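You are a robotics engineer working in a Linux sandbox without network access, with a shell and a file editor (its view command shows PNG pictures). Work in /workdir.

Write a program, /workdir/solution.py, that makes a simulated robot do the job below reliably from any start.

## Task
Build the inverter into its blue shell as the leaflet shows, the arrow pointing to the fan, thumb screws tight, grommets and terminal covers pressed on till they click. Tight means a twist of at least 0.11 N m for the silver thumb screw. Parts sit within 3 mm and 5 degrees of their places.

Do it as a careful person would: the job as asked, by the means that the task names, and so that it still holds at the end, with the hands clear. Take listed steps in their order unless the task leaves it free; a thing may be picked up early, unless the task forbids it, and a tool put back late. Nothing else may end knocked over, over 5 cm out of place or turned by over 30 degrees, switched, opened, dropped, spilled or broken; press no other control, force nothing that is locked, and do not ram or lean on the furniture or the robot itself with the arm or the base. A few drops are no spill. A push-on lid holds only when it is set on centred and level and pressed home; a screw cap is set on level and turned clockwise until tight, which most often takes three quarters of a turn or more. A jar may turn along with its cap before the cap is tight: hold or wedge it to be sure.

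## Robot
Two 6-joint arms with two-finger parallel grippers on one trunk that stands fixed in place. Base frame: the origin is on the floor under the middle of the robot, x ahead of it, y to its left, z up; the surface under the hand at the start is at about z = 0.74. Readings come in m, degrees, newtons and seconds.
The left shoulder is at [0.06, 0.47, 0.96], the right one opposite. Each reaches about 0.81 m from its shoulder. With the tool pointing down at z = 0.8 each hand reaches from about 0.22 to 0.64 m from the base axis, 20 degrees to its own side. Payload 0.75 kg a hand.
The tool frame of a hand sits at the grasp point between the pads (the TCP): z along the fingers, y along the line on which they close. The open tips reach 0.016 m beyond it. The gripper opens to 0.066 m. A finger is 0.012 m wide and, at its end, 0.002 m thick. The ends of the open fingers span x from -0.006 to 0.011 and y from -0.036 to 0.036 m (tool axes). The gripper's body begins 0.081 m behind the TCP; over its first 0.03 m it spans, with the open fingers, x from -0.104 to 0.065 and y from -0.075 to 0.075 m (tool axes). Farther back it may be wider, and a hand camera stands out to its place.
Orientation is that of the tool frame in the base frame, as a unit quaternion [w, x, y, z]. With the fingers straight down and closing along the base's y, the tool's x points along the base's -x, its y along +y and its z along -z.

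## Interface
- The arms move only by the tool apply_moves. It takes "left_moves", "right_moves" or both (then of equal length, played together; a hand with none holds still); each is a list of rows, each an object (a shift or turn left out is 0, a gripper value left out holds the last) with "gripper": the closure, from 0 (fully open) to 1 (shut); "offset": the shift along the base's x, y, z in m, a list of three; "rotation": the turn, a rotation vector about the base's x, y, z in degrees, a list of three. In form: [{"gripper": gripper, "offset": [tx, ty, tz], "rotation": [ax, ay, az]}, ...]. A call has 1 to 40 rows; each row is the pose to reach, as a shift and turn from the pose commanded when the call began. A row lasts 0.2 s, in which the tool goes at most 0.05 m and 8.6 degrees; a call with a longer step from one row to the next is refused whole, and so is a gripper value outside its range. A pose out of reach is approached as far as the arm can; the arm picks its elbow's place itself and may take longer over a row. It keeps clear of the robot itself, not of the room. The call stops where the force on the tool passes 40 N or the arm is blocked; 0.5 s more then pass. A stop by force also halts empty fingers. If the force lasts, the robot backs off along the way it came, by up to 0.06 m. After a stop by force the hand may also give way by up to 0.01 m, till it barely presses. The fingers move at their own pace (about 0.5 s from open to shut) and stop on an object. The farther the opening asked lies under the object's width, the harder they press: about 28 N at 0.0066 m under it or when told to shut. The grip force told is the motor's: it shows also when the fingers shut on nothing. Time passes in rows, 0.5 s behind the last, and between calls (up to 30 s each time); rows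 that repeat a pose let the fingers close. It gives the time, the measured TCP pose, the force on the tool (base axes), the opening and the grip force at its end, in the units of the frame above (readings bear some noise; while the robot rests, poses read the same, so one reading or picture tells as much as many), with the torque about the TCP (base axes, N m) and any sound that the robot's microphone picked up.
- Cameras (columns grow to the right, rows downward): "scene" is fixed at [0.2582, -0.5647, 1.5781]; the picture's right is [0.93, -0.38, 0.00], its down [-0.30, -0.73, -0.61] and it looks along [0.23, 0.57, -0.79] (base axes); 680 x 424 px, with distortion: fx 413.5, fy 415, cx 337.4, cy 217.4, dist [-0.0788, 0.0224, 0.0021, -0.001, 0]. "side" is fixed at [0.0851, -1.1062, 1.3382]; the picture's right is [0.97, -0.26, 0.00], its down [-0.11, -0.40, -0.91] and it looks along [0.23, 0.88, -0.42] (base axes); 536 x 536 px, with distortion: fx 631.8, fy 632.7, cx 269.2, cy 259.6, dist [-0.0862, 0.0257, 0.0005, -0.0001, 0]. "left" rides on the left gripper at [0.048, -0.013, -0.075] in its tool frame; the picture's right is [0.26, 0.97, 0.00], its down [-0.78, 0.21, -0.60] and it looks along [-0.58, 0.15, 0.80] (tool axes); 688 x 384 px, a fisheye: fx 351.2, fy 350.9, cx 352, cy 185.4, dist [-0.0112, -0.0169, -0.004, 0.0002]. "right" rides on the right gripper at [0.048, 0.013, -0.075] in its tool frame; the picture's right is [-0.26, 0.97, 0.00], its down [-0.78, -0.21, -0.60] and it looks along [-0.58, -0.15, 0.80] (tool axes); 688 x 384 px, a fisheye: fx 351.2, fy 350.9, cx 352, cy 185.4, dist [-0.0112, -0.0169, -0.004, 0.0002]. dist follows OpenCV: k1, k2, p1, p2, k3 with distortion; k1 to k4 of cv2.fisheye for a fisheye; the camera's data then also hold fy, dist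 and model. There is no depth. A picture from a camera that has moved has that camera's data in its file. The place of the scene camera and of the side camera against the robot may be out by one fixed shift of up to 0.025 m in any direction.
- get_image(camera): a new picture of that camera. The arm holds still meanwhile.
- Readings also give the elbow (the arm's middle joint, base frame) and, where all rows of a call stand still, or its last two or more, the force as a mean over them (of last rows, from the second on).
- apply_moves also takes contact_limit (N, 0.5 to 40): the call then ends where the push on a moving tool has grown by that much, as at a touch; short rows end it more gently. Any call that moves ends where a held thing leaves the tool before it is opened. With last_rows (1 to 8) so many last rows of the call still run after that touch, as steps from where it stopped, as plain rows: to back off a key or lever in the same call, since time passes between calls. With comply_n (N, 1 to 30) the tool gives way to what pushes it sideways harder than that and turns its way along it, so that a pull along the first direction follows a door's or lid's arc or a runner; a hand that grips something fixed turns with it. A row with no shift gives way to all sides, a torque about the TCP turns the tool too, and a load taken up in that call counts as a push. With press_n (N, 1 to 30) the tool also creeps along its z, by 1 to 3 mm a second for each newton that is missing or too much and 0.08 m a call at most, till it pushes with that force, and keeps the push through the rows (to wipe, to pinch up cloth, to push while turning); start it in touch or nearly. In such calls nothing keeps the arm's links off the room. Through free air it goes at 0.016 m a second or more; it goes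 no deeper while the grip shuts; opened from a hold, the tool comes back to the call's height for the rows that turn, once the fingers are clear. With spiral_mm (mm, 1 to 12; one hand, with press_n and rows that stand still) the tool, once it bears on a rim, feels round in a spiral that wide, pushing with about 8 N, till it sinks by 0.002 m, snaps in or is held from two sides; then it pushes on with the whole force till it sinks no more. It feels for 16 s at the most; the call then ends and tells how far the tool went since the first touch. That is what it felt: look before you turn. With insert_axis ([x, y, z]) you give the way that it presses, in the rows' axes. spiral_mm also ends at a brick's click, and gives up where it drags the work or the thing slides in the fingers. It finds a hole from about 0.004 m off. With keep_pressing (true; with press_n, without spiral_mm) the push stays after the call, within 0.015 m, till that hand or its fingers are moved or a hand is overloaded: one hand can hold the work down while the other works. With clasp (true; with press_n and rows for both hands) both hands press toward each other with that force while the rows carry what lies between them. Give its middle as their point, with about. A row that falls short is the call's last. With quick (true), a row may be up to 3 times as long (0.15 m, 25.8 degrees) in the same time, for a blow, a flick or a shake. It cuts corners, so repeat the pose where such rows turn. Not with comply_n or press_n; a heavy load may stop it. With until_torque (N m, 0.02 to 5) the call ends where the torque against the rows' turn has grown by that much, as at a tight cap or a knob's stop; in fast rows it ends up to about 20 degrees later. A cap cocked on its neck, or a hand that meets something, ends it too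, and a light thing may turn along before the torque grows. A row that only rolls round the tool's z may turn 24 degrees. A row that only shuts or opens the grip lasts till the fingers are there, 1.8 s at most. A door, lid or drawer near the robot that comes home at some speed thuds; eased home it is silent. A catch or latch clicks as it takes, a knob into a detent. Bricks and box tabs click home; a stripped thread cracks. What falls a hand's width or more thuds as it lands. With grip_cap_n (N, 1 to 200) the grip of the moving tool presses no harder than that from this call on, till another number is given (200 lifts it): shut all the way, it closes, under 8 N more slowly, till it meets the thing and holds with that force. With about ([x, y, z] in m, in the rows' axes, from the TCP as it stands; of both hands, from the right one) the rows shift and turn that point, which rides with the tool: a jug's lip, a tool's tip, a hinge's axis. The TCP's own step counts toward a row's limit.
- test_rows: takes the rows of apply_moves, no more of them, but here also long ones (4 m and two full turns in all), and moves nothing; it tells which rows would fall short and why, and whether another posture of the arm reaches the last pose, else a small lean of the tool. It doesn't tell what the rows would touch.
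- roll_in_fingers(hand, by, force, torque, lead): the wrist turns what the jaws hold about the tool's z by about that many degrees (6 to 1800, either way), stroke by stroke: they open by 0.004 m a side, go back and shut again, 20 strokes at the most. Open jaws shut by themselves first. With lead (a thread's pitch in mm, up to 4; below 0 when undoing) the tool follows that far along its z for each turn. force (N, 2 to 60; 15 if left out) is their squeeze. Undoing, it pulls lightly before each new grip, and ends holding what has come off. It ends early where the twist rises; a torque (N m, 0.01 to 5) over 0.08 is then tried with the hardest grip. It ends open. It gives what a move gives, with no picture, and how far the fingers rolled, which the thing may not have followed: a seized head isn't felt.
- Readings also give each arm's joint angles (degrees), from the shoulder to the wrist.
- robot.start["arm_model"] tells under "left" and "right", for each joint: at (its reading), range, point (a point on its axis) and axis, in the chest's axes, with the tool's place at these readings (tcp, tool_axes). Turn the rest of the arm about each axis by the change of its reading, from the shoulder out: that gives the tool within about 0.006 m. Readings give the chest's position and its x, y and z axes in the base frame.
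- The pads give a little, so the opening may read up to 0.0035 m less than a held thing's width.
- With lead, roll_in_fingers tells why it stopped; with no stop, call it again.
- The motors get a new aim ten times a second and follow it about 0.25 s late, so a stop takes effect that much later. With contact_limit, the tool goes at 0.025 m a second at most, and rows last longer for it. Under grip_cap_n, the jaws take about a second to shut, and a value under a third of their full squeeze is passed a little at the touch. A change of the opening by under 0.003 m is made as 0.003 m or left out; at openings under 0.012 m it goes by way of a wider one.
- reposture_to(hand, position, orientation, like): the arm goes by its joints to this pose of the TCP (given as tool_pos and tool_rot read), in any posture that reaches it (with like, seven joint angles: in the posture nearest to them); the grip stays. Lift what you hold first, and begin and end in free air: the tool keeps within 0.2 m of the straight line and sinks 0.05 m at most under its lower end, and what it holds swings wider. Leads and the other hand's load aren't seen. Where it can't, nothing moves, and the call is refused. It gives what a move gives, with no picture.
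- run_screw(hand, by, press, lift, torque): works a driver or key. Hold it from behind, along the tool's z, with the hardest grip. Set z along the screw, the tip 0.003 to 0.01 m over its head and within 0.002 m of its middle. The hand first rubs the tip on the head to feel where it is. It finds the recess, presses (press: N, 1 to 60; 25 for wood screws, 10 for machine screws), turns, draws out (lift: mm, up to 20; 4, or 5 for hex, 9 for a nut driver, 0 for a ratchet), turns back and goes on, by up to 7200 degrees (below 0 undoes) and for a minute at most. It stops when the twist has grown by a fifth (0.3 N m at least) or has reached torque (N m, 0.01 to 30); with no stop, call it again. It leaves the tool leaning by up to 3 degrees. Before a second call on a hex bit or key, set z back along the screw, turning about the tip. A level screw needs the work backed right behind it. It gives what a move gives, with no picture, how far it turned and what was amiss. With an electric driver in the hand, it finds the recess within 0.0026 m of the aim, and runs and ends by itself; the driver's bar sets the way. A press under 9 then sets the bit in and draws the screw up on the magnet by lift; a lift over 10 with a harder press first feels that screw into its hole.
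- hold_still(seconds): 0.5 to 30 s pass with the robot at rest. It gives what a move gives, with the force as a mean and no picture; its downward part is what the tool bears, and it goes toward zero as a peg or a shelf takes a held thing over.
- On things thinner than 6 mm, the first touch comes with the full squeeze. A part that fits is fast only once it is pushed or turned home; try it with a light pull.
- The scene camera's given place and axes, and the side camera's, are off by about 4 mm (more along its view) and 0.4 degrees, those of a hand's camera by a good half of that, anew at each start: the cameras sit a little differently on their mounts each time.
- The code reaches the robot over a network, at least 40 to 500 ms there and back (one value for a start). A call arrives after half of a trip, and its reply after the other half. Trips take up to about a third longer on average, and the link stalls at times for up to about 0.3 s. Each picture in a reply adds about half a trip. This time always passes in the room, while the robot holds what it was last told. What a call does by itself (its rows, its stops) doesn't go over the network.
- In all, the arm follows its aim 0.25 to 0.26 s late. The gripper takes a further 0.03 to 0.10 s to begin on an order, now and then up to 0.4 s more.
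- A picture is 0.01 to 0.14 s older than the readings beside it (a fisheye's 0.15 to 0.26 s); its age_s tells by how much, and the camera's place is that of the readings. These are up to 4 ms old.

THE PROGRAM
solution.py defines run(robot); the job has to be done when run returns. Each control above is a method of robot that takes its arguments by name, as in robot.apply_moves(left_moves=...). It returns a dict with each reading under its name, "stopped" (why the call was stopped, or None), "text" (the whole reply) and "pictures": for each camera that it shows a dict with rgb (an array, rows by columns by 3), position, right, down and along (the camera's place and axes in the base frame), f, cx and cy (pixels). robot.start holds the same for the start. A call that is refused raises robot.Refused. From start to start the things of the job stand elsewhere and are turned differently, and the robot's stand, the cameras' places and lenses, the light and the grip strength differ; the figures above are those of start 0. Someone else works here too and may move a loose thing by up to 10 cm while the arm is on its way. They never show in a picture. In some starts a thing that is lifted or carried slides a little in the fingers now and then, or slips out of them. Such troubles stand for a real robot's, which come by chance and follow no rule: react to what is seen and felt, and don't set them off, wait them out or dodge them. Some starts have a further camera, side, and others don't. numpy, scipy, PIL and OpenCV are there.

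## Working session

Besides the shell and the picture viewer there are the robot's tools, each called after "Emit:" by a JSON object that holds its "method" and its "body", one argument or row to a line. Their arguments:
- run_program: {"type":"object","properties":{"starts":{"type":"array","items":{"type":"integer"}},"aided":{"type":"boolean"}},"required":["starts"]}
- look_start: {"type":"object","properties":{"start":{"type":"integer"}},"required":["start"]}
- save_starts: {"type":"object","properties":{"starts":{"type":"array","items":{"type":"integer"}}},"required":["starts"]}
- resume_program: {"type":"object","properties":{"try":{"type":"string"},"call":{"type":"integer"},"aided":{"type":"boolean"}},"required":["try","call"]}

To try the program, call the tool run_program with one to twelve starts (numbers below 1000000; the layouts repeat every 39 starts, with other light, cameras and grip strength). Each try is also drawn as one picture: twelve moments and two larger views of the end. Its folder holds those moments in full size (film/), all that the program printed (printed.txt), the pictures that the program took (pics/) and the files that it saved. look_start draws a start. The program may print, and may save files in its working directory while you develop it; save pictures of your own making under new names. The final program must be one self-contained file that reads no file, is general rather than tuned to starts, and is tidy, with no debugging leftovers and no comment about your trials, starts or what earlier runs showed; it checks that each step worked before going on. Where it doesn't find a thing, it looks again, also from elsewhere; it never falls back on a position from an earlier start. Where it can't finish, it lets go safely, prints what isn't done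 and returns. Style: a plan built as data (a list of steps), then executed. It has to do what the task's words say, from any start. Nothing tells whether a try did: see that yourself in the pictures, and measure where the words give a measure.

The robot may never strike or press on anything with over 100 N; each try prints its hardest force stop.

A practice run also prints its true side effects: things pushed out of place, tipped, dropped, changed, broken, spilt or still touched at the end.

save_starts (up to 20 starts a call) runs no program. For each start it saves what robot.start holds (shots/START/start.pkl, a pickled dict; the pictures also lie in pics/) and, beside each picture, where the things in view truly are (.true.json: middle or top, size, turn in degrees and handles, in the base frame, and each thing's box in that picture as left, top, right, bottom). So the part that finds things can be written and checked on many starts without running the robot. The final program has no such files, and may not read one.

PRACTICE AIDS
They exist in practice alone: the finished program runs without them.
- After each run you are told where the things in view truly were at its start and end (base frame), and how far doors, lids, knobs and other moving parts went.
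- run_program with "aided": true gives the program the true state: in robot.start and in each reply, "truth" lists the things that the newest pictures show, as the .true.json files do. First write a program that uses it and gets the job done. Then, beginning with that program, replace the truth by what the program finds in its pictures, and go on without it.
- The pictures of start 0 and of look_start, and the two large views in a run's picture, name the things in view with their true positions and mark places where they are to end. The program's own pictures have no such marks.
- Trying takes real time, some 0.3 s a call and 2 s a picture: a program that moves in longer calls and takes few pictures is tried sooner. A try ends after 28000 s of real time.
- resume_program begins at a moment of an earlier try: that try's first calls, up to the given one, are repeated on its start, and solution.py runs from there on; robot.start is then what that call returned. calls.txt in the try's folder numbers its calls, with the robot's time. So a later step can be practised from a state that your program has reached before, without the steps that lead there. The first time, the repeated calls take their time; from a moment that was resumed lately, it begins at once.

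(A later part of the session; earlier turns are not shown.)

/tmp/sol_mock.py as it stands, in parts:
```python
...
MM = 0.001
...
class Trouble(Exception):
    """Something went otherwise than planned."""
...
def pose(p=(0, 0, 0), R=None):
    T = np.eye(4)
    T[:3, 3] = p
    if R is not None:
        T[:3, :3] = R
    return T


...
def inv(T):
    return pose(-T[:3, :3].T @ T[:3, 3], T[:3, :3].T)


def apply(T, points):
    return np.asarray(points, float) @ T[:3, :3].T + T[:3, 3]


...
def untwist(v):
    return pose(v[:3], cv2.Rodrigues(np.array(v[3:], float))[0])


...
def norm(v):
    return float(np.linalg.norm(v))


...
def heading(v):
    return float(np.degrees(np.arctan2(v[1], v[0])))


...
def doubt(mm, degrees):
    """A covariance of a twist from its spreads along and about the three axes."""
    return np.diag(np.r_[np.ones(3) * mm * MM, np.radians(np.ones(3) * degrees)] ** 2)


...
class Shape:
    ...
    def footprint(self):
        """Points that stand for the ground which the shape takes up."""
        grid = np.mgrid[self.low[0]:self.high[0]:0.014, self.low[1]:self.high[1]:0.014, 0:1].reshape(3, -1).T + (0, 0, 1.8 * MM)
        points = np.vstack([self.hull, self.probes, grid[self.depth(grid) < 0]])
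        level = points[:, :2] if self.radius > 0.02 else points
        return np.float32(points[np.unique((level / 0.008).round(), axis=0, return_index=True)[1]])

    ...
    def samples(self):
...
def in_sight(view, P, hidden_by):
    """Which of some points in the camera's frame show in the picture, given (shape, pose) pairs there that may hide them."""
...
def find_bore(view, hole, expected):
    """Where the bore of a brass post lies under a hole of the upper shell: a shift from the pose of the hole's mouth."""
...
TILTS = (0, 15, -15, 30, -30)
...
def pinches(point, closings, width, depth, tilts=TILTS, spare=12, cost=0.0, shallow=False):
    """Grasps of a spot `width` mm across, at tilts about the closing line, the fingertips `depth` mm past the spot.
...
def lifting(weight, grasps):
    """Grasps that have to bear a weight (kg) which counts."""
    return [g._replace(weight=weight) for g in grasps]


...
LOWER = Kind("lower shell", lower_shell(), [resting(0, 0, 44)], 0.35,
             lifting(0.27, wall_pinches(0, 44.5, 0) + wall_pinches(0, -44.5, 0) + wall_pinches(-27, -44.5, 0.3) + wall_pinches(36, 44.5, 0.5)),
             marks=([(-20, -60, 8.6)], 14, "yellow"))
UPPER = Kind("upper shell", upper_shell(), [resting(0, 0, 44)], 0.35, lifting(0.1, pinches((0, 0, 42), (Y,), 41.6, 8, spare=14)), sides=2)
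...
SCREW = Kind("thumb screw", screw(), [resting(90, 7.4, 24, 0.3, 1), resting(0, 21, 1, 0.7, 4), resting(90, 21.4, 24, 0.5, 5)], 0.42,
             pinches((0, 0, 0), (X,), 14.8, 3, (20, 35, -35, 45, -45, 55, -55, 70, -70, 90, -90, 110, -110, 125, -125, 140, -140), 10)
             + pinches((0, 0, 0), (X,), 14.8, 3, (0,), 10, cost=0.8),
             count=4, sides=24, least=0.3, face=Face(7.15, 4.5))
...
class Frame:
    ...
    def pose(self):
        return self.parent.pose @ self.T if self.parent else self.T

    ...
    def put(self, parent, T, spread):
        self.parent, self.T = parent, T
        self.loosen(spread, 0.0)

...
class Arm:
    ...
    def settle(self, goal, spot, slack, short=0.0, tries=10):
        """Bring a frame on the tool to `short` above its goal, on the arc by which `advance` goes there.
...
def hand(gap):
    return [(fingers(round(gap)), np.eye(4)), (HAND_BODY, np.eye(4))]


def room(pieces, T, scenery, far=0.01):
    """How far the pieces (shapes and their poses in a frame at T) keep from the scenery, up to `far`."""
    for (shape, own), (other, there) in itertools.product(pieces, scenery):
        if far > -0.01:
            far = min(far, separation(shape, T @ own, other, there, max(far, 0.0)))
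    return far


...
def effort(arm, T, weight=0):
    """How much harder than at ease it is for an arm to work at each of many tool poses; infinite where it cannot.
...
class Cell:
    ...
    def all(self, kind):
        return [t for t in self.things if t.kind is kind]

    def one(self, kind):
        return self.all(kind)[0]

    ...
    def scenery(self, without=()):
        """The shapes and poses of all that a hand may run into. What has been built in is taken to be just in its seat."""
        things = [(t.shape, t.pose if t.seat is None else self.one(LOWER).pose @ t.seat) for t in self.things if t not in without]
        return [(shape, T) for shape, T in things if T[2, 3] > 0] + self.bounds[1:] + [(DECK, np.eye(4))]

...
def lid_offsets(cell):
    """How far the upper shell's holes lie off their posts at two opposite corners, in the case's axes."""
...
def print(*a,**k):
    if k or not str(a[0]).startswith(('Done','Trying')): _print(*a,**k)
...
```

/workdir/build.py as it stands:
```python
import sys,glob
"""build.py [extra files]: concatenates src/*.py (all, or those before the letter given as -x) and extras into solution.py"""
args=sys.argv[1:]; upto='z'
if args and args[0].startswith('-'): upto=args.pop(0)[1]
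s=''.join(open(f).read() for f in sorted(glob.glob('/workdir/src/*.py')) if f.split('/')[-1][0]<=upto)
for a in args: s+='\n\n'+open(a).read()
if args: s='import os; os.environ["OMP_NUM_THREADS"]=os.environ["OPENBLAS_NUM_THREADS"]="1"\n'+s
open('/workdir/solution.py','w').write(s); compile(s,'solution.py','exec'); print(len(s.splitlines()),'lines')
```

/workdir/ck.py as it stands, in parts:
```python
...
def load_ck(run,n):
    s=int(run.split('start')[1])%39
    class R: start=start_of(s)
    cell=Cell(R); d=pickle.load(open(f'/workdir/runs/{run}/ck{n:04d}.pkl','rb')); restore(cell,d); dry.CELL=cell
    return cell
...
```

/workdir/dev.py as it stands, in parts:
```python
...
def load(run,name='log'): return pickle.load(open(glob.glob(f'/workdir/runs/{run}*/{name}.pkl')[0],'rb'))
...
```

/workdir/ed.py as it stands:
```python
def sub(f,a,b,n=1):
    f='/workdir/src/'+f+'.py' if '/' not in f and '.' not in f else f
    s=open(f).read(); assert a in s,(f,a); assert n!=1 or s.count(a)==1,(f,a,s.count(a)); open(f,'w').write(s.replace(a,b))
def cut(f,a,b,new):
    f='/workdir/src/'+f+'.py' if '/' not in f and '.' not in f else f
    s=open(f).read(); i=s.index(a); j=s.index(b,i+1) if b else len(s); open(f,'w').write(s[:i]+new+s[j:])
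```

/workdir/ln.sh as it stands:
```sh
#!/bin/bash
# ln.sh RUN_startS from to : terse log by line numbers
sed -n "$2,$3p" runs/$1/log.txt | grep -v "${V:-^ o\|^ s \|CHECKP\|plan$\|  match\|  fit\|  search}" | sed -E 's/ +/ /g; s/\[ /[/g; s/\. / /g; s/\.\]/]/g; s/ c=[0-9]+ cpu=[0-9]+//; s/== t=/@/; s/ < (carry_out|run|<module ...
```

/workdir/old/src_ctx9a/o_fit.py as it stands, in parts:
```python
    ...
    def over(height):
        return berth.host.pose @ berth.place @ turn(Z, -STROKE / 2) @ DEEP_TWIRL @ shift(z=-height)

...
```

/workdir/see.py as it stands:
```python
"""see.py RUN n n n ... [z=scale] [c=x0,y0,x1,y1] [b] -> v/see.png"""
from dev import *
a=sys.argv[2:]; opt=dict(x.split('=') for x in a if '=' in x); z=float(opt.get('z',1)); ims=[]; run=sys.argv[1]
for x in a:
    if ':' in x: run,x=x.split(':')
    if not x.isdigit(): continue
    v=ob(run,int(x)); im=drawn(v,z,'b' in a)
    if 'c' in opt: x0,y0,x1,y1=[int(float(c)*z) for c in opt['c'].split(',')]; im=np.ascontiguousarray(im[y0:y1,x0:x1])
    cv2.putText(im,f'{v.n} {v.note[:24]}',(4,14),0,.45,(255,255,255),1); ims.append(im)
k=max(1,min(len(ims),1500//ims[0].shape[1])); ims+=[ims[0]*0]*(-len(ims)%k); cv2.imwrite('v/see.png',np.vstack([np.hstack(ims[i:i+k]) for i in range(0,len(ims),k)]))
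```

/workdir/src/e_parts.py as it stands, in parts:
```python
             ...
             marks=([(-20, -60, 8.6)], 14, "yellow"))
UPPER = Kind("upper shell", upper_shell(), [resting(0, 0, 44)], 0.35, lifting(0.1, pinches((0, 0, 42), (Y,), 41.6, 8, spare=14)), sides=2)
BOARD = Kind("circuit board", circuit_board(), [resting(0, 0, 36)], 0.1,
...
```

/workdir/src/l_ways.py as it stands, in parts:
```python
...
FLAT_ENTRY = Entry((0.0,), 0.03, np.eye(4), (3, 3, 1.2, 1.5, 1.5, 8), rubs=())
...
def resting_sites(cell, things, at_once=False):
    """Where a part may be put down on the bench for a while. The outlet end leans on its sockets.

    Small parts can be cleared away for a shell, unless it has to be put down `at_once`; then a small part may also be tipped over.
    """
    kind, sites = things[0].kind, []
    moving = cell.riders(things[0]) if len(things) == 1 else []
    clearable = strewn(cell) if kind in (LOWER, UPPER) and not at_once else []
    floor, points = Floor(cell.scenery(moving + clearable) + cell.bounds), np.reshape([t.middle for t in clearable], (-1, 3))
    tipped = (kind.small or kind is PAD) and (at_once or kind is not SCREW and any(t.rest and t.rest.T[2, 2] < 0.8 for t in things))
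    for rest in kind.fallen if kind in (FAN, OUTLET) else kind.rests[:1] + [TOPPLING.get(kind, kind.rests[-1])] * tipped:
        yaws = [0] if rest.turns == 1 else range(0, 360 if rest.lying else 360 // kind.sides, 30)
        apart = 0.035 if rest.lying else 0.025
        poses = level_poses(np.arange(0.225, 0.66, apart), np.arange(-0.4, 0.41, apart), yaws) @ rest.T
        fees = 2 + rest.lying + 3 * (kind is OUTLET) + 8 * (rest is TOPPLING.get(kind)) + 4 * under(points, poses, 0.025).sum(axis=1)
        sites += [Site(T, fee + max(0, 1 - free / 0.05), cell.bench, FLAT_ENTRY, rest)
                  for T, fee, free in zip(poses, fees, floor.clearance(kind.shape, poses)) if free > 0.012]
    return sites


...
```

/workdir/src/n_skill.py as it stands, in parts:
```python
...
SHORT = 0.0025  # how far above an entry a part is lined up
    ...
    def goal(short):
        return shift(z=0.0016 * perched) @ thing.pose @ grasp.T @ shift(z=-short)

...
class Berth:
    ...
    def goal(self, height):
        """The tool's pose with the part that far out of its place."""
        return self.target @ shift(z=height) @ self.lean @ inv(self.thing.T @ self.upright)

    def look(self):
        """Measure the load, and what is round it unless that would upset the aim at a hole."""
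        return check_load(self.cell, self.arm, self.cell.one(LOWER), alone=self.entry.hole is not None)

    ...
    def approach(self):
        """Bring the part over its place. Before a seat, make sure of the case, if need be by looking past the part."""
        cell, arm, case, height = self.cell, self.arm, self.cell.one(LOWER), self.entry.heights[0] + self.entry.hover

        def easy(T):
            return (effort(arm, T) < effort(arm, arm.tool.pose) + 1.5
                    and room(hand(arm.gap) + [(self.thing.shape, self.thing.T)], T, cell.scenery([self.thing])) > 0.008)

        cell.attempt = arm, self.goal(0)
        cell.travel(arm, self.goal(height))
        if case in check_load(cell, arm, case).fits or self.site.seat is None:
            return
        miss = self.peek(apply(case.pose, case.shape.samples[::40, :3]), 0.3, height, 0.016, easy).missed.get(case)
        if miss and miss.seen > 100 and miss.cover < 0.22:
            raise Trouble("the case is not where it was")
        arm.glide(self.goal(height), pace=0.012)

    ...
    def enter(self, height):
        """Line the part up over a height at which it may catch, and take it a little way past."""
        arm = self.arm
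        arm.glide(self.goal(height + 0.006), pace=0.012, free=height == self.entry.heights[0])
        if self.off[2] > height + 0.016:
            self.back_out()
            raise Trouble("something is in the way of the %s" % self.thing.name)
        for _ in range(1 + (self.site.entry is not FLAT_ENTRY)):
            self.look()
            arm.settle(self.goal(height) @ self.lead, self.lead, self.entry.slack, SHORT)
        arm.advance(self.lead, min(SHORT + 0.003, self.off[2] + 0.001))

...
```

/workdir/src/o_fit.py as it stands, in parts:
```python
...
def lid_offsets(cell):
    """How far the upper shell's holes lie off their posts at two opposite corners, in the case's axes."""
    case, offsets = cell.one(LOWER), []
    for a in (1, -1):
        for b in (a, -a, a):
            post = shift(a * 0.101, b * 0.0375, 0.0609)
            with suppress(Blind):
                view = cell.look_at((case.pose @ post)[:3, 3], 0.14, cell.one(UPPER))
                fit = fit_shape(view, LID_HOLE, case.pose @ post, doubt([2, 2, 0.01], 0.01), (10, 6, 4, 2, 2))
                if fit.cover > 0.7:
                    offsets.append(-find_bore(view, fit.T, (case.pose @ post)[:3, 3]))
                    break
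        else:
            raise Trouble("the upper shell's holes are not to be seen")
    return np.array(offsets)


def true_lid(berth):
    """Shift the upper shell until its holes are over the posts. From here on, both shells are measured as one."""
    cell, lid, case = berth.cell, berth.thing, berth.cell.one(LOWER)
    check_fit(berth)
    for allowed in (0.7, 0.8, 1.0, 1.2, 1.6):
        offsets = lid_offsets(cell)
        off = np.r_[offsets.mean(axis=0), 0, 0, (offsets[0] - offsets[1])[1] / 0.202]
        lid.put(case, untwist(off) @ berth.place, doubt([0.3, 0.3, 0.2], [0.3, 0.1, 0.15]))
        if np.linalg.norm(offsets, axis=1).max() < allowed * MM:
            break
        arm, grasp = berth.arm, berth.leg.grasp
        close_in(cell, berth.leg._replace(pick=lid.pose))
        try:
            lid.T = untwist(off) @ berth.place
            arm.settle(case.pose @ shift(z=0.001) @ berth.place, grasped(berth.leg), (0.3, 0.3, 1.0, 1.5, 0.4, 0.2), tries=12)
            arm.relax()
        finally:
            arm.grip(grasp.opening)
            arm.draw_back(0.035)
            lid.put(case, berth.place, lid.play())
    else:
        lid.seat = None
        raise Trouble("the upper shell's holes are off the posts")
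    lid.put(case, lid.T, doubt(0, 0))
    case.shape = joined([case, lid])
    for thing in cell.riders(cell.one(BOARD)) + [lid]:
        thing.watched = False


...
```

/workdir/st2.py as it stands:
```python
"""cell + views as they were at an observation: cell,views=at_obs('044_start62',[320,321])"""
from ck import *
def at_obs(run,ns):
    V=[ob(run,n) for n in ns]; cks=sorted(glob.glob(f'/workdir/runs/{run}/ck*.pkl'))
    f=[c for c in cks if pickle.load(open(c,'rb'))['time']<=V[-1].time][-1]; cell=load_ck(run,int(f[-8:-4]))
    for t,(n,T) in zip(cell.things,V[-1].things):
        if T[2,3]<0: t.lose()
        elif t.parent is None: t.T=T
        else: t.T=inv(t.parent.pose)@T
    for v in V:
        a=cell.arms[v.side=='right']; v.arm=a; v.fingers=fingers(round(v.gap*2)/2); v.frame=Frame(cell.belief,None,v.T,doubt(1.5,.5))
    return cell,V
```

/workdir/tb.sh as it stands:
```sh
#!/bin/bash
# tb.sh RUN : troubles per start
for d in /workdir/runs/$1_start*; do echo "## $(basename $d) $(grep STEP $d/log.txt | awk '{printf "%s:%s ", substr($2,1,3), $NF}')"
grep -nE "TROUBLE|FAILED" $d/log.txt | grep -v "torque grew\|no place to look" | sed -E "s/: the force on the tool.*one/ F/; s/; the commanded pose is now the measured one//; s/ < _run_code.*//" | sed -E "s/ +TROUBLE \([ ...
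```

```bash
cd /workdir; cat > /tmp/e1.py <<'E'
from ed import *
sub('n_skill','case.shape.samples[::40, :3]','case.shape.footprint[::4]')
sub('o_fit','''                    offsets.append(-find_bore(view, fit.T, (case.pose @ post)[:3, 3]))
''','''                    expected = apply(inv(fit.T), (case.pose @ post)[:3, 3]) * (1, 1, 0)
                    bore = find_bore(view, fit.T, (case.pose @ post)[:3, 3])
                    offsets.append(-expected - 0.7 * (bore - expected) * (norm(bore - expected) < 1.5 * MM))
''')
cut('o_fit','    for allowed in (0.7, 0.8','        arm, grasp = berth.arm','''    for allowed in (1.2, 1.4, 1.7, 2.1):
        offsets = lid_offsets(cell)
        off, worst = np.r_[offsets.mean(axis=0), 0, 0, (offsets[0] - offsets[1])[1] / 0.202], np.linalg.norm(offsets, axis=1).max()
        lid.put(case, untwist(off) @ berth.place, doubt([0.3, 0.3, 0.2], [0.3, 0.1, 0.15]))
        if worst < allowed * MM:
            break
        if worst > 3.3 * MM or allowed == 2.1:
            lid.seat = None
            raise Trouble("the upper shell's holes are off the posts")
''')
sub('o_fit','''    else:
        lid.seat = None
        raise Trouble("the upper shell's holes are off the posts")
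    lid.put(case, lid.T''','''    lid.put(case, lid.T''')
E
python /tmp/e1.py; python build.py; grep -n "bring up to seat" -A2 runs/047_start*/log.txt | grep " o[0-9]" | cut -c1-120 | head -30; python /tmp/lid.py | tail -26
```

```text
3145 lines
runs/047_start101/log.txt-484- o179 r up:0.94/0.0 strip:1.00/0.9 scr2:1.00/1.0 scr3:0.89/1.0 | 
runs/047_start101/log.txt-485- o180 r up:0.94/0.0 strip:0.99/0.5 scr2:0.75/0.5 scr3:0.67/0.5 | 
runs/047_start103/log.txt-509- o186 r up:0.98/0.1 strip:0.91/1.5 | scr2:0.29(73)
runs/047_start103/log.txt-510- o187 r up:0.98/1.4 strip:1.00/0.3 | scr2:0.34(58)
runs/047_start104/log.txt-475- o182 r up:0.99/0.8 strip:0.57/1.4 blk:0.83/1.4 | 
runs/047_start104/log.txt-476- o183 r up:0.99/0.2 strip:0.68/0.4 blk:0.63/0.8 | 
runs/047_start107/log.txt-552- o199 l up:0.99/0.0 rack:0.74/1.0 scr0:0.58/1.8 scr2:0.91/1.6 scr3:0.60/1.7 | 
runs/047_start107/log.txt-553- o200 l up:0.99/0.0 rack:0.67/0.2 scr0:0.57/0.2 scr2:0.58/0.2 scr3:0.55/0.2 | stand:0.24(9
runs/047_start114/log.txt-467- o170 r up:0.98/0.0 strip:0.62/1.3 | 
runs/047_start114/log.txt-468- o171 r up:0.98/0.1 strip:0.41/0.2 | 
runs/047_start82/log.txt-520- o190 r up:0.98/0.2 strip:1.00/1.0 | 
runs/047_start82/log.txt-521- o191 r up:0.98/0.1 low:1.00/0.9 strip:1.00/1.3 | 
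runs/047_start84/log.txt-1286- o473 l up:0.94/0.1 stand:0.88/0.9 pad:0.90/0.9 | 
runs/047_start84/log.txt-1287- o474 l up:0.95/0.0 stand:0.93/0.3 fan:0.74/1.0 pad:0.83/0.3 | 
runs/047_start91/log.txt-747- o287 r up:0.93/0.1 strip:0.94/1.2 | 
runs/047_start91/log.txt-748- o288 r up:0.88/0.0 strip:0.97/0.4 | 
runs/047_start95/log.txt-766- o301 r up:0.95/0.0 strip:0.58/0.8 scr0:0.72/0.9 scr2:0.65/0.7 | 
runs/047_start95/log.txt-767- o302 r up:0.92/0.1 strip:0.87/0.3 scr0:0.73/0.3 scr2:0.64/0.3 | 
runs/047_start99/log.txt-538- o196 r up:0.94/0.1 strip:0.66/1.8 | 
runs/047_start99/log.txt-539- o197 r up:0.95/0.1 strip:0.65/0.8 | 
044:49 r30 el63 ---|LLLLL  [-0.9  1.1  1.6] 0.9/1.1 1.8/1.7 2.0/0.6 0.4/1.1 
044:56 r30 el51 ---|-LLLLLLL rub15.8,17.6,3.5,2.1,2.3 [-2.   1.1  0.6] 2.8/3.0 1.9/1.5 2.2/1.3 0.6/1.0 
044:60 r-30 el55 ---|L-LLL rub21.9 [0.  0.  1.6] 1.7/1.0 0.9/1.2 1.8/1.3 1.5/1.5 0.8/0.7 
044:62 r15 el67 ---|LLLLL  [0.  0.  0.6] 0.6/1.2 
044:66 r0 el69 ---|LLLLL  [-1.   0.3  0.6] 1.7/1.0 1.8/0.5 1.3/1.0 1.2/0.3 2.0/0.4 T
044:66 r0 el70 -L-|LLLLL  [-1.   0.3  0.6] 0.8/0.8 0.6/0.8 
044:68 l30 el84   None  T
044:68 l30 el84 -LL|LLLLLLL rub9.1,2.1 [2.3 1.7 0.6] 1.6/1.8 0.6/1.2 
044:70 r15 el60 ---|LLLLL  [ 1.  -0.1  0.6] 0.8/0.9 0.6/0.6 
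044:73 r30 el64 -L-|LLLLL  [-2.   0.   1.6] 1.6/1.4 1.7/1.1 1.3/1.1 1.3/0.6 1.6/1.1 
044:75 r30 el51 -L-|LLLLL rub25.8 [-2.   0.   0.6] 2.3/2.2 1.1/1.1 1.8/0.9 0.6/0.8 
044:76 l30 el86   None 1.9/0.9 1.4/0.4 1.3/0.4 0.9/0.8 
044:76 l30 el66 --L|LLLLL  [0.  0.  0.6] 1.9/0.9 1.4/0.4 1.3/0.4 0.9/0.8 
047:101 r15 el60 ---|LLLLL  [ 0.6 -1.3  0.6] 1.0/1.2 0.6/0.4 
047:103 r30 el49 ---|LLLLL  [1.1 0.9 0.6] 1.0/1.1 1.8/0.6 1.6/0.6 2.5/2.7 2.0/1.3 T
047:104 r-30 el55 ---|----|----|-- rub29.2,23.3,18.2,18.9,21.3,19.3,20.2,22.6,20.8,21.6,21.3,22.1 None  T
047:104 l30 el77 ---|LLLLL  [-1.  -0.2  0.6] 0.8/0.9 0.6/0.8 
047:107 l30 el71   None 1.8/0.8 0.6/0.7 
047:107 l-15 el60 ---|LLL--L rub28.5,3.1,2.3 [0.  0.  0.6] 1.8/0.8 0.6/0.7 
047:114 r30 el64 ---|LLLLL rub24.6 [0.  0.  0.6] 1.9/0.5 2.1/1.8 1.3/1.4 1.2/1.0 1.3/1.3 
047:115 l30 el69 --L|LLLLL rub28.4 [ 3.9 -0.9  1.6]  T
047:82 r30 el48 -LL|LLLLL  [ 2.  -1.1  0.6] 2.2/2.1 1.0/0.6 0.8/1.5 
047:84 l30 el99 ---|LLLLL  [1.  0.  0.6] 1.0/1.5 0.7/0.5 
047:91 r30 el62 ---|LLLLL  [ 1.1 -0.9  0.6] 1.8/1.7 4.0/0.6 1.1/1.4 1.8/1.0 1.7/2.0 T
047:95 r30 el55 ---|LLLLL  [-0.1 -1.   0.6] 1.1/1.7 1.8/0.8 1.1/0.8 0.8/0.9 
047:99 r-30 el60 ---|----L rub26.9 [3.9 1.  1.6] 2.0/4.1 T
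```

```bash
cd /workdir; cat > /tmp/e1.py <<'E'
from ed import *
sub('n_skill','''        for _ in range(1 + (self.site.entry is not FLAT_ENTRY)):
            self.look()
            arm.settle(self.goal(height) @ self.lead, self.lead, self.entry.slack, SHORT)
''','''        for good_enough in (np.inf,) if self.entry is FLAT_ENTRY else (0, 2, np.inf):
            self.look()
            if arm.settle(self.goal(height) @ self.lead, self.lead, self.entry.slack, SHORT) < good_enough:
                break
''')
sub('e_parts','''0.35, lifting(0.1, pinches((0, 0, 42), (Y,), 41.6, 8, spare=14)), sides=2)''',
'''0.35,
             lifting(0.1, [g for tilt in TILTS for g in pinches((0, 0, 42), (Y,), 41.6, 8, (tilt,), 14, (min(tilt, 0) / 25) ** 2)]), sides=2)''')
sub('l_ways','''fees = 2 + rest.lying + 3 *''','''fees = 2 + rest.lying * (1 + 6 * (at_once and kind is not SCREW)) + 3 *''')
E
python /tmp/e1.py; python build.py; cat > /tmp/pk.py <<'E'
from st2 import *
for run,n in (('047_start101',179),('047_start99',196),('047_start104',182),('047_start107',199),('047_start82',190),('047_start84',473)):
    cell,V=at_obs(run,[n]); v=V[0]; arm=v.arm; case=cell.one(LOWER); up=cell.one(UPPER)
    d=pickle.load(open(f'runs/{run}/o{n:03d}.pkl','rb')); over=d['tool']; own=inv(over)@up.pose; M=d['M']
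    pts=apply(case.pose,case.shape.footprint[::4])
    def share(T):
        c=inv(T@M); return in_sight(v,apply(c,pts),[(v.fingers,c@T),(up.shape,c@T@own)]).mean()
    steps=sorted(itertools.product(np.arange(-6,7)*.016,repeat=2),key=norm); t0=time.time()
    out=[]
    for s in steps:
        T=pose((*s,0))@over; sh=share(T)
        if sh>=.3: out.append((np.round(np.array(s)*1e3).tolist(),round(sh,2),round(float(effort(arm,T)-effort(arm,over)),1),round(room(hand(41)+[(up.shape,own)],T,cell.scenery([up]))*1e3)))
        if len(out)>4: break
    print(run,len(pts),round(share(over),2),round(float(effort(arm,over)),1),out,round(time.time()-t0,1))
E
PYTHONPATH=$PYTHONPATH:. python /tmp/pk.py
```

```text
3147 lines
047_start101 87 0.0 0.0 [] 0.0
047_start99 87 0.0 0.0 [] 0.0
047_start104 87 0.0 0.2 [] 0.0
047_start107 87 0.0 0.0 [] 0.0
047_start82 87 0.0 1.0 [] 0.0
047_start84 87 0.0 0.0 [] 0.0
```

```bash
cd /workdir; cat > /tmp/pk.py <<'E'
from st2 import *
np.set_printoptions(linewidth=200)
for run,n in (('047_start101',179),('047_start99',196)):
    cell,V=at_obs(run,[n]); v=V[0]; arm=v.arm; case=cell.one(LOWER); up=cell.one(UPPER)
    d=pickle.load(open(f'runs/{run}/o{n:03d}.pkl','rb')); over=d['tool']; own=inv(over)@up.pose; M=d['M']
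    pts=apply(case.pose,case.shape.footprint[::4])
    def share(T):
        c=inv(T@M); return in_sight(v,apply(c,pts),[(v.fingers,c@T),(up.shape,c@T@own)]).mean()
    print(heading(case.pose[:3,0]),over[:3,3],pts.mean(axis=0))
    print(np.array([[round(100*share(pose((x,y,0))@over)) for y in np.arange(-6,7)*.025] for x in np.arange(-6,7)*.025]))
E
PYTHONPATH=$PYTHONPATH:. python /tmp/pk.py; python see.py 047_start101 179 181
```

```text
107.37092654111709 [ 0.42 -0.02  0.88] [ 0.42 -0.02  0.74]
[[24 30 28 25 24 24 24 24 22 11  6  1  6]
 [20 29 24 21 17 16 18 20 17 10  6  1  5]
 [16 23 22 13 14 15 15 15 13 11  6  0  6]
 [ 8 14 16 13 13  9 13 14 11  8  5  0  5]
 [ 3  9 13 13  9  9  8 10  5  3  0  0  0]
 [ 3  7  9  9  6  3  2  3  0  0  0  0  0]
 [ 1  3  3  5  1  0  0  0  0  0  0  0  0]
 [ 0  0  0  0  0  0  0  0  0  5  6  3  6]
 [ 0  0  0  0  0  0  6  8  8  8 10 13 11]
 [ 0  0  0  7  7  9 14 18 17 16 14 17 10]
 [ 1  3  7 16 21 22 24 23 25 22 18 16 15]
 [ 6 14 20 23 29 28 34 34 32 28 26 24 26]
 [ 9 16 24 29 33 38 40 40 38 44 38 37 29]]
75.09685468135615 [0.39 0.08 0.87] [0.39 0.08 0.74]
[[10 17 21 28 33 40 43 43 36 36 30 26 21]
 [ 2  5 11 14 24 30 33 33 30 29 25 22 17]
 [ 0  0  0  1  8 11 14 13 22 20 20 17 13]
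 [ 0  0  0  0  0  0  0  1  6  6  7  6  9]
 [ 0  0  0  0  0  0  0  0  0  0  0  0  0]
 [ 0  0  0  0  0  0  0  0  0  0  0  0  0]
 [ 6  0  0  0  0  0  0  0  0  0  0  0  0]
 [17 10  9  7  3  0  0  0  0  0  0  0  0]
 [22 23 20 14  8  7  3  0  0  0  0  0  0]
 [33 30 25 18 16 10  5  0  0  0  0  0  0]
 [40 32 30 23 17 15  5  1  0  0  0  0  0]
 [53 45 32 26 21 14  3  0  0  0  0  0  0]
 [62 53 45 34 25 17  3  0  0  0  0  0  0]]
```

View /workdir/v/see.png

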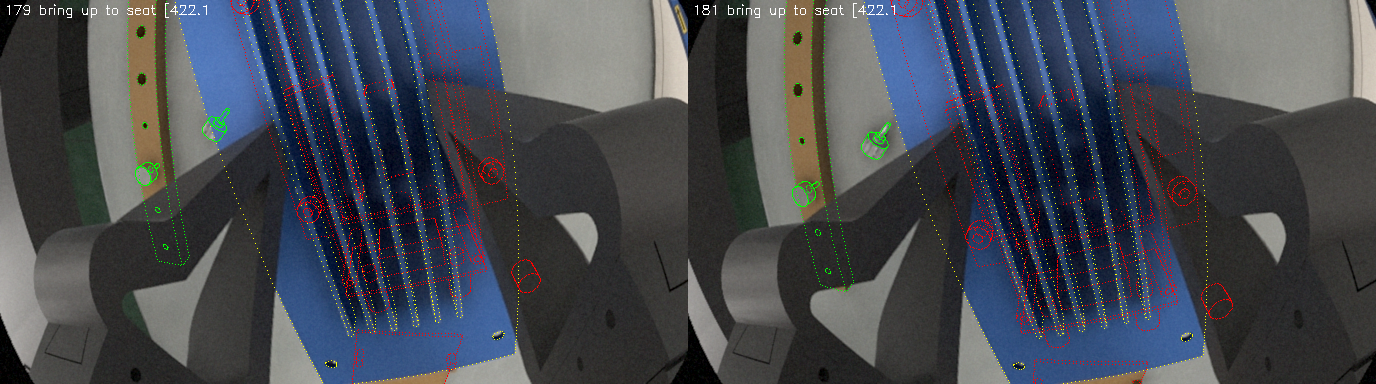

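```bash
cd /workdir; cat > /tmp/e1.py <<'E'
from ed import *
sub('n_skill','0.3, height, 0.016, easy','0.22, height, 0.022, easy')
E
python /tmp/e1.py; python build.py; W=150 ./tb.sh 047 | grep -A14 "start95\|start82" | cut -c1-170; grep -n CHECKP runs/047_start95/log.txt | tail -12 | tr '\n' ' '
```

```text
3147 lines
## 047_start82 gro:702 lin:749 cir:947 the:1073 fan:1160 out:1284 upp:1470 thu:2698 red:2780 bla:3332 
308: thumb screw is not where it was @sight<close_in<pick<shift_part<set_aside<stand_case<
463: a place is out of the right arm's reach @reach<line<close_in<pick<shift_part<set_aside<set_aside<stand_case
807: no way to bring the thumb screw @fetch< +851
972: case is not where it was @approach<push_on<
1004: right hand was stopped in row 19 (right hand): the held thing left the tool @go<travel<approach<insert<put_down<shift_part
1130: no way to bring the black cover @fetch<
1149: black cover is not where it was @sight<close_in<pick<shift_part<set_aside<<genexpr><fetch<
1180: black cover is not where it was @sight<close_in<pick<shift_part<set_aside<stand_case<
1212: black cover is not where it was @sight<close_in<pick<shift_part<fetch<
1213:FAILED black cover enough
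## 047_start84 gro:880 lin:930 cir:1417 the:1909 fan:2395 out:2508 the:2987 upp:3125 thu:4234 
138: hole for the thumb screw is not to be seen @aim<work_in<insert<put_down<shift_part<set_aside<stand_case< +375
380: hole for the thumb screw is not to be seen @aim<work_in<insert<put_down<put_back<clear_away
411: hole for the thumb screw is not to be seen @aim<work_in<insert<put_down<shift_part<set_aside<stand_case<
--
## 047_start95 gro:1500 lin:1635 cir:1727 the:1865 fan:1947 out:2049 upp:2233 thu:3330 red:3413 bla:3513 
294: grommet is nowhere to be seen @put_down<shift_part<set_aside<stand_case<
587: circuit board is not where it was @sight<close_in<pick<fetch<
1059: no way to bring the thumb screw @fetch< +1076 +1093 +1109 +1126 +1143
1144:FAILED thumb screw enough
## 047_start99 gro:842 lin:886 cir:1047 the:1089 fan:1149 out:1238 the:1964 the:2605 the:3161 the:3718 the:4275 
161: grommet is not where it was @sight<close_in<pick<fetch<
571: upper shell's holes are not to be seen @lid_offsets<true_lid<
577: upper shell does not sit right @check_fit<true_lid<
588: thermal pad is not to be seen in its place @confirm<check_fit<review<
623: thermal pad is nowhere to be seen @find_lost< +660 +697 +734 +771 +808
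809:FAILED thermal pad enough
885: thermal pad is nowhere to be seen @find_lost< +922 +959 +996 +1033 +1070
1071:FAILED thermal pad enough
1113: thermal pad is nowhere to be seen @find_lost< +1150 +1187 +1224 +1261 +1298
1079:CHECKPOINT 1509 3160.6 1092:CHECKPOINT 1529 3196.4 1096:CHECKPOINT 1532 3207.7 1108:CHECKPOINT 1545 3233.7 1112:CHECKPOINT 1548 3245.4 1125:CHECKPOINT 1565 3277.4 1129:CHECKPOINT 1568 3289.3 1142:CHECKPOINT 1586 3322.9 1146:CHECKPOINT 1587 3330.2 1148:CHECKPOINT 1587 3330.2 1174:CHECKPOINT 1631 3413.0 1176:CHECKPOINT 1631 3413.0 
```

```bash
cd /workdir; ./ln.sh 047_start95 1040 1082 | tail -30; python ck.py 047_start95:1509 ; ./ln.sh 047_start82 800 812;  ./ln.sh 047_start82 845 856; grep -n CHECKP runs/047_start82/log.txt | awk -F: '$1>780 && $1<870' | tr '\n' ' '
```

```text
 wind 280 False got 280 gap 13.3 moved [-1 -0.9 0 ]
 head [0.2 -0.2 2.2] TO[0 0.5 2.6] y2 t0
 wind 280 False got 280 gap 13.1 moved [-0.6 -1.2 0.1]
 head [0.1 -0.1 1.7] TO[0 1.5 1.6] y-2 t0
 !! 3076.3 stopped in row 14 (right hand): the torque grew by the amount asked
 TROUBLE ('the right hand was stopped in row 14 (right hand): the torque grew by the amount asked',) @ play < wind < tighten
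 wind 280 True got 254 gap 13.3 moved [-0.8 -0.6 -0.5]
 head [0.4 -0.7 0.5] TO[0 1.5 1.6] y27 t0
 !! 3102.4 fingers rolled: 30.0 | strokes: 2 | stopped: the twist at the wrist rose to the torque asked for
 bears True
 TROUBLE ('there is no way to bring ',) @ fetch
 located low[492 -24 776] y90 t0 -> low[491 -24 776] y90 t0 true[496 -20 769] y90 t0
@3118 slide to [0.5 0 ] 90 3
@3118 take low[491 -24 776] y90 t0 left tilt 22 w 41.6 q [40.9 54.3 51.8 16.7 60.1 124.2]
 shut 41.6 [0.4 0.2 -0.4 0.3 -0.2 0.1] low[491 -24 776] y90 t0 true[496 -20 769] y90 t0
 located low[516 33 776] y89 t0 -> low[516 33 776] y89 t0 true[520 38 769] y90 t0
 slid low[516 33 776] y89 t0 true[520 38 769] y90 t0
 TROUBLE ('there is no way to bring ',) @ fetch
 located low[516 33 776] y89 t0 -> low[516 33 776] y89 t0 true[520 38 769] y90 t0
@3161 slide to [0.5 0.1] 90 3
@3161 take low[516 33 776] y89 t0 left tilt 22 w 41.6 q [34.6 50.4 59.4 18.8 58.7 116.1]
047_start95:1509 6s NOWAY <dragL 0.52,0.10/90 0.6,0.6> NOWAY <dragL 0.54,0.06/105 0.6,0.6> NOWAY <dragL 0.54,0.00/105 0.6,1.0> NOWAY <dragL 0.52,-0.04/90 1.0,1.1> NOWAY TROUBLE there is no way to bring the thumb screw
 head [-0.3 0 0.7] TO[0 0.5 1.6] y-30 t0
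 !! 2288.7 fingers rolled: 15.0 | strokes: 2 | stopped: the twist at the wrist rose to the torque asked for
 bears True
 TROUBLE ('there is no way to bring ',) @ fetch
 located low[449 42 777] y90 t0 -> low[448 43 777] y90 t0 true[450 43 769] y90 t0
@2303 slide to [0.5 0.1] 90 4
@2404 inspect thumb screw [364.8 -77.9 747.4] -0.0
 -> scr1[366 -77 747] y-11 t90 true[368 -78 747] y169 t90
 sought scr1[366 -77 747] y-11 t90 true[368 -78 747] y169 t90
 TROUBLE ('there is no way to bring ',) @ fetch
 located low[492 75 776] y89 t0 -> low[492 75 776] y89 t0 true[493 75 769] y89 t0
@2416 slide to [0.5 0.2] 15 7
804:CHECKPOINT 1149 2292.9 806:CHECKPOINT 1149 2292.9 810:CHECKPOINT 1153 2302.6 823:CHECKPOINT 1171 2334.6 854:CHECKPOINT 1205 2416.5 868:CHECKPOINT 1224 2458.7 
```

View /workdir/v/ck.png

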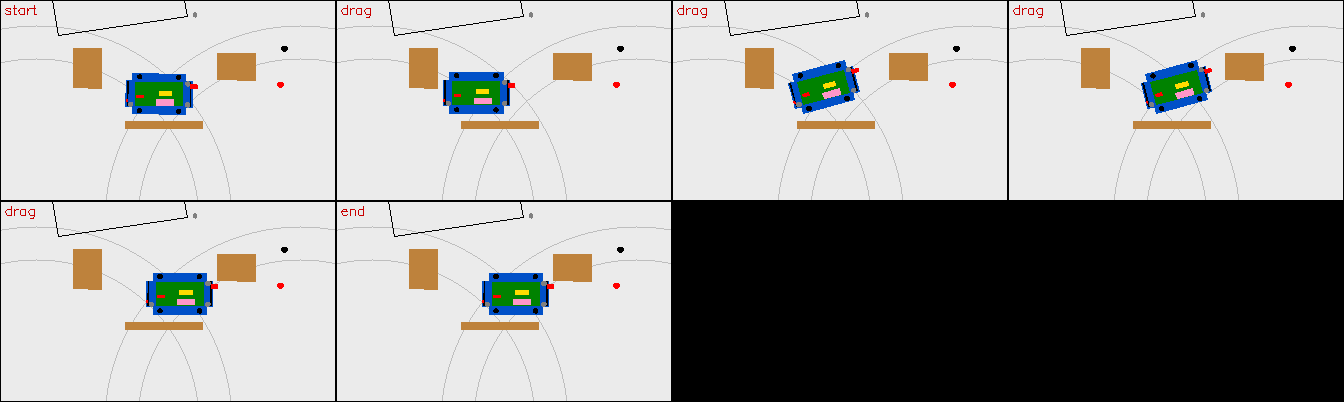

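```bash
cd /workdir; cat > /tmp/q.py <<'E'
from ck import *
cell=load_ck('047_start95',1509)
for t in cell.all(SCREW): print(t.pose[:3,3],t.seat is not None,t.haunts)
E
PYTHONPATH=$PYTHONPATH:. python /tmp/q.py; grep -n "scr3\|scr2\|scr1\|scr0" runs/047_start95/log.txt | grep -v " o[0-9]" | cut -c1-210 | head -24; sed -n 1,160p src/j_find.py
```

```text
[0.48 0.14 0.81] True [array([0.37, 0.02, 0.75])]
[ 0.48 -0.07  0.81] True [array([ 0.37, -0.09,  0.75])]
[ 0.55 -0.07  0.81] True [array([ 0.5 , -0.26,  0.75])]
[ 0.8  -0.1   0.75] False []
80:  -> scr0[436.  32. 747.] y149 t90 true[441.  36. 747.] y-123.0 t90
85:  -> scr1[ 492. -111.  747.] y84 t90 true[ 498. -107.  747.] y176.0 t90
90:  -> scr2[378. -23. 747.] y63 t90 true[383. -19. 747.] y151.0 t90
98:  -> scr3[ 797. -101.  747.] y166 t90 true[ 710. -232.  747.] y108.0 t90
99:== t=168 c=67 cpu=36 surveyed low[590.  50. 770.] y119 t0 up[ 423. -308.  761.] y98 t0 liner[572. 290. 758.] y90 t0 board[420. 297. 765.] y-8 t0 fan[ 614. -204.  771.] y180 t3 out[ 614. -273.  770.] y4 t3 ra
333:== t=883 c=388 cpu=112 take scr0[437.  32. 747.] y148 t90 left tilt 70 w 14.8 q [ 42.2  57.5  56.5  19.7  63.5 -87.7]
337:  shut 13.6 [ 0.1  1.1  0.7  0.3 -0.   0. ] scr0[437.  32. 747.] y-32 t90 true[441.  36. 747.] y-123.0 t90
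340:== t=912 c=401 cpu=113 bring scr0 to bench [365.   20.  747.4] q [ 51.6  43.5  85.3  18.9  36.  -51.9]
347:== t=931 c=411 cpu=115 seek scr0
354:  -> scr0[365.  18. 747.] y-179 t91 true[370.  22. 747.] y1.0 t90
355:  sought scr0[365.  18. 747.] y-179 t91 true[370.  22. 747.] y1.0 t90
372:== t=979 c=435 cpu=123 take scr1[ 493. -111.  747.] y84 t90 right tilt 90 w 14.8 q [  39.2   57.6   53.4    2.4   67.4 -132.8]
376:  shut 13.6 [ 0.1 -0.8 -0.3 -0.1  0.  -0.1] scr1[ 493. -111.  747.] y-96 t90 true[ 498. -107.  747.] y176.0 t90
379:== t=1010 c=447 cpu=126 bring scr1 to bench [365.  -85.  747.4] q [ 51.   43.3  82.5   2.4  52.5 112.4]
386:== t=1036 c=458 cpu=128 seek scr1
393:  -> scr1[366. -92. 747.] y-146 t91 true[371. -87. 747.] y-149.0 t90
394:  sought scr1[366. -92. 747.] y-146 t91 true[371. -87. 747.] y-149.0 t90
821:== t=2233 c=1058 cpu=242 take scr1[366. -92. 747.] y-148 t91 right tilt 55 w 14.8 q [ 63.8  57.1  62.7 -28.2  81.  134.3]
825:  shut 13.3 [ 0.1  0.3 -0.6 -0.4 -0.4  0.2] scr1[366. -92. 748.] y32 t92 true[371. -87. 747.] y-149.0 t90
828:== t=2257 c=1069 cpu=244 bring scr1 to seat [ 470.5 -129.1  808.7] q [ 58.4  54.6  66.4 -52.9  78.5 -56.2]
830:  touch [ 0.1 -0.6  1.2] scr1[ 469. -124.  820.] y-131 t0 true[ 476. -126.  834.] y127.0 t2
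833:  aim [-0.1 -0.1] inhand [ 0.  -1.6  1.  -0.   0.1  0. ] scr1[ 470. -134.  824.] y-131 t0 true[ 476. -129.  825.] y127.0 t1
885:== t=2495 c=1191 cpu=252 take scr0[365.  18. 748.] y-179 t92 left tilt 55 w 14.8 q [ 47.   41.4  97.3  61.2  26.2 -95.6]
889:  shut 13.3 [-0.9 -0.4 -0.1  0.2  0.1  0. ] scr0[365.  18. 748.] y1 t92 true[370.  22. 747.] y1.0 t90


# ---------------------------------------------------------------- finding things in pictures

Match = namedtuple("Match", "score gain T rest level")  # level: how high over the bench the thing's support is
TELLING = ("yellow", "red", "copper", "brass")
BENCH_WIDTH = 1025  # mm; another table stands at its right


def by_height(scenery):
    """The corners of each solid of some scenery, the lowest first."""
    return sorted((apply(T, solid.corners) for shape, T in scenery for solid in shape.solids), key=lambda corners: corners[:, 2].max())


class Chart:
    """A grid on a level of the base frame, onto which pictures are laid as if seen from above.

    `ground` is how high over the bench the support of what is looked for lies.
    """

    def __init__(self, centre, half, step, ground=0.0):
        self.step, self.level, self.ground = step, centre[2], ground
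        x, y = (c + step * np.arange(-round(h / step), round(h / step) + 1) for c, h in zip(centre, np.ones(2) * half))
        self.points = np.stack([*np.meshgrid(x, y, indexing="ij"), np.full((len(x), len(y)), centre[2])], -1).astype(np.float32)

    def cells(self, points):
        return (points[..., :2] - self.points[0, 0, :2]) / self.step

    def lay(self, view, hidden=(), rim=3 * MM):
        """Where the grid falls in a picture, and what each cell is worth: less from afar, nothing where a `hidden` shape covers or shades it."""
        eye, uv, tops = view.T[:3, 3], view.project(self.points), np.full(self.points.shape[:2], -1, np.float32)
        height = eye[2] - self.level
        for corners in by_height(hidden):
            rays = np.vstack([corners, corners * (1, 1, 0) + TABLE * Z]) - eye
            self.fill(tops, eye - rays * height / np.minimum(rays[:, 2:], -0.03), corners[:, 2].max() - TABLE)
        free = cv2.dilate(tops, np.ones((2 * round(rim / self.step) + 1,) * 2)) < self.ground - MM
        return uv, np.float32(view.sample(view.clear, uv) * free * (height ** 2 / ((self.points - eye) ** 2).sum(axis=-1)) ** 2)

    def fill(self, image, points, value):
        cv2.fillConvexPoly(image, cv2.convexHull(self.cells(points)[:, ::-1].round().astype(np.int32)), value)

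    def drape(self, scenery):
        """Raise the grid by the height of the scenery, where that is broad enough to bear a part."""
        heights, broad = np.zeros(self.points.shape[:2], np.float32), np.ones((1 + 2 * round(4 * MM / self.step),) * 2)
        for corners in by_height(scenery):
            self.fill(heights, corners, corners[:, 2].max() - TABLE)
        self.ground = cv2.morphologyEx(cv2.morphologyEx(heights, cv2.MORPH_CLOSE, broad), cv2.MORPH_OPEN, broad)
        self.points[..., 2] += self.ground

    def blur(self, image, width):
        return cv2.GaussianBlur(image, (0, 0), width / self.step)

    def share(self, views, paint, hidden=()):
        """How much of each cell has a paint, over all pictures."""
        total = weight = np.float32(0)
        for view in views:
            uv, worth = self.lay(view, hidden)
            if worth.max() > 0.05:
                total, weight = total + worth * view.sample(view.shows(paint), uv) / 255, weight + worth
        return total / (weight + 0.05) + np.zeros(self.points.shape[:2], np.float32)

    def peaks(self, image, apart, count):
        """The places of the highest values."""
        image, found = image.copy(), []
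        for _ in range(count):
            i, j = np.unravel_index(image.argmax(), image.shape)
            if image[i, j] > 0.05:
                found.append(self.points[i, j].astype(float))
                cv2.circle(image, (int(j), int(i)), round(apart / self.step), 0, -1)
        return found


def evidence(view, paint, uv):
    """For (1) or against (-1) a paint at some pixels. Bare bench speaks against it most."""
    like, bench = (view.sample(view.shows(p), uv) / np.float32(255) for p in (paint, "bench"))
    return like - (1 - like) * (0.25 + 0.75 * bench)


def match(views, shape, rests, at, hidden=(), level=0.0):
    """The resting pose near a point in which a shape best explains the best few pictures, or None."""
    step = float(np.clip(shape.radius / 18, 0.8 * MM, 5 * MM))
    margin = round((0.45 * shape.radius + 4 * MM) / step)
    chart = Chart(at, 1.25 * shape.radius + margin * step, step, level)
    inner = (slice(margin, -margin),) * 2
    laid = [(view, *chart.lay(view, hidden, 0)) for view in views if norm(view.T[:3, 3] - at) < 0.45]
    laid = [(view.T[:3, 3], worth, {p: worth * evidence(view, p, uv) for p in set(shape.paints) - {"", "any"}})
            for view, uv, worth in sorted(laid, key=lambda one: -one[2][inner].sum())[:3]]
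    points, best = chart.points[inner], None
    for rest in rests if laid else ():
        for T in spins(np.eye(4), rest.turns):
            T = shift(at[0], at[1], TABLE + level) @ T @ rest.T
            T[:2, 3] += at[:2] - apply(T, shape.middle)[:2]
            gain, most = 0, 0
            for eye, worth, votes in laid:
                solid = shape.cast(apply(inv(T), eye), unit(points.reshape(-1, 3) - eye) @ T[:3, :3])[1]
                paints = shape.paints[solid].reshape(points.shape[:2])
                stencils = {p: np.float32(paints == p) * (3 if p in TELLING and p != shape.paints[0] else 1) for p in votes}
                own = sum(cv2.matchTemplate(votes[p], stencils[p], cv2.TM_CCORR) for p in votes)
                gain = gain + (own + 3 * cv2.dilate(own, np.ones((2 * round(1.6 * MM / step) + 1,) * 2))) / 4
                most = most + cv2.matchTemplate(worth + np.float32(0.05), sum(stencils.values()), cv2.TM_CCORR)
            i, j = np.unravel_index(gain.argmax(), gain.shape)
            if best is None or gain[i, j] * step ** 2 > best.gain:
                best = Match(gain[i, j] / most[i, j], gain[i, j] * step ** 2, shift((i - margin) * step, (j - margin) * step) @ T, rest, level)
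    return best


def without_lines(image, length):
    """An image less the straight streaks in it that are at least so many cells long."""
    streaks, half = 0, length // 2
    for angle in np.radians(np.arange(0, 180, 12)):
        end = np.round(half * np.array([np.cos(angle), np.sin(angle)])).astype(int)
        line = cv2.line(np.zeros((2 * half + 1,) * 2, np.uint8), (half - end).tolist(), (half + end).tolist(), 1)
        streaks = np.maximum(streaks, cv2.morphologyEx(image, cv2.MORPH_OPEN, line))
    return image - streaks


def search(views, kind, centre, half, hidden=(), count=1, supports=()):
    """The best matches for a kind of thing within an area, on the bench or else on top of `supports`; the best first."""
    size, height, found = kind.shape.radius, TABLE + apply(kind.rests[0].T, kind.shape.middle)[2], []
    chart = Chart(np.r_[centre[:2], height], half, np.clip(size / 8, 1.5 * MM, 6 * MM))
    chart.drape(supports)
    share = chart.blur(chart.share(views, kind.shape.paints[0], hidden) * (chart.ground > 0 if supports else 1), size / 8)
    if kind.small:
        share = without_lines(share, round(3.5 * size / chart.step))
    share = chart.blur(cv2.morphologyEx(share, cv2.MORPH_OPEN, np.ones((1 + round(7 * MM / chart.step),) * 2)), size / 3)
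    crowded = kind in (FAN, OUTLET)
    spots = chart.peaks(share, (0.5 if crowded else 1.2) * size, count + 1 + 3 * (crowded or size < 0.04))
    matches = [match(views, kind.shape, kind.rests, spot, hidden, round(spot[2] - height, 4)) for spot in spots]
    for one in sorted(filter(None, matches), key=lambda m: -m.gain * max(m.score, 0)):
        if all(norm((one.T - other.T)[:2, 3]) > 0.9 * size for other in found):
            found.append(one)
    return found


def largest_patch(mask):
    count, labels, stats, _ = cv2.connectedComponentsWithStats(np.uint8(mask))
    return labels == 1 + stats[1:, cv2.CC_STAT_AREA].argmax() if count > 1 else None


def find_bounds(views):
    """Where the bench ends, as a flat shape of what lies round it, and where the leaflet stands; each with its pose."""
    chart = Chart((0.52, 0, TABLE), (0.38, 0.75), 4 * MM)
    top = largest_patch(cv2.morphologyEx(np.uint8(chart.share(views, "bench") > 0.5), cv2.MORPH_OPEN, np.ones((4, 4))))
    if top is None:
        raise Trouble("the bench is not to be seen")
    x, y = (np.where(top, chart.points[..., k], np.nan) / MM for k in (0, 1))
    near = np.percentile(np.nanmin(x[:, top.any(axis=0)], axis=0), 25)
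    rows = y[top.any(axis=1)][3:90]
    left = np.median(np.nanmax(rows, axis=1))
    right = max(np.percentile(np.nanmin(rows, axis=1), 8), left - BENCH_WIDTH)
    bounds = [(Shape([box(*sides, (-1, 0), "any") for sides in (
        ((0, near), (-900, 900)), ((0, 1000), (-900, right)), ((0, 1000), (left, 900)))], 20.0), shift(z=TABLE))]
    paper = (chart.share(views, "paper", bounds) > 0.4) & (chart.points[..., 0] > near * MM + 0.3)
    paper = largest_patch(cv2.morphologyEx(np.uint8(paper), cv2.MORPH_CLOSE, np.ones((5, 5))))
    if paper is not None and paper.sum() > 100:
        corners = cv2.approxPolyDP(cv2.convexHull(chart.points[paper][:, :2].copy()), 0.012, True)[:, 0]
        sides = [(a, b) for a, b in zip(corners, np.roll(corners, -1, axis=0)) if abs(wrap(heading(b - a) + 90)) < 30]
        for a, b in sorted(sides, key=lambda side: -norm(side[1] - side[0]))[:1]:
            bounds.append((leaflet(), flat(*(a + b) / 2, heading(b - a) + 90)))
    return bounds
```

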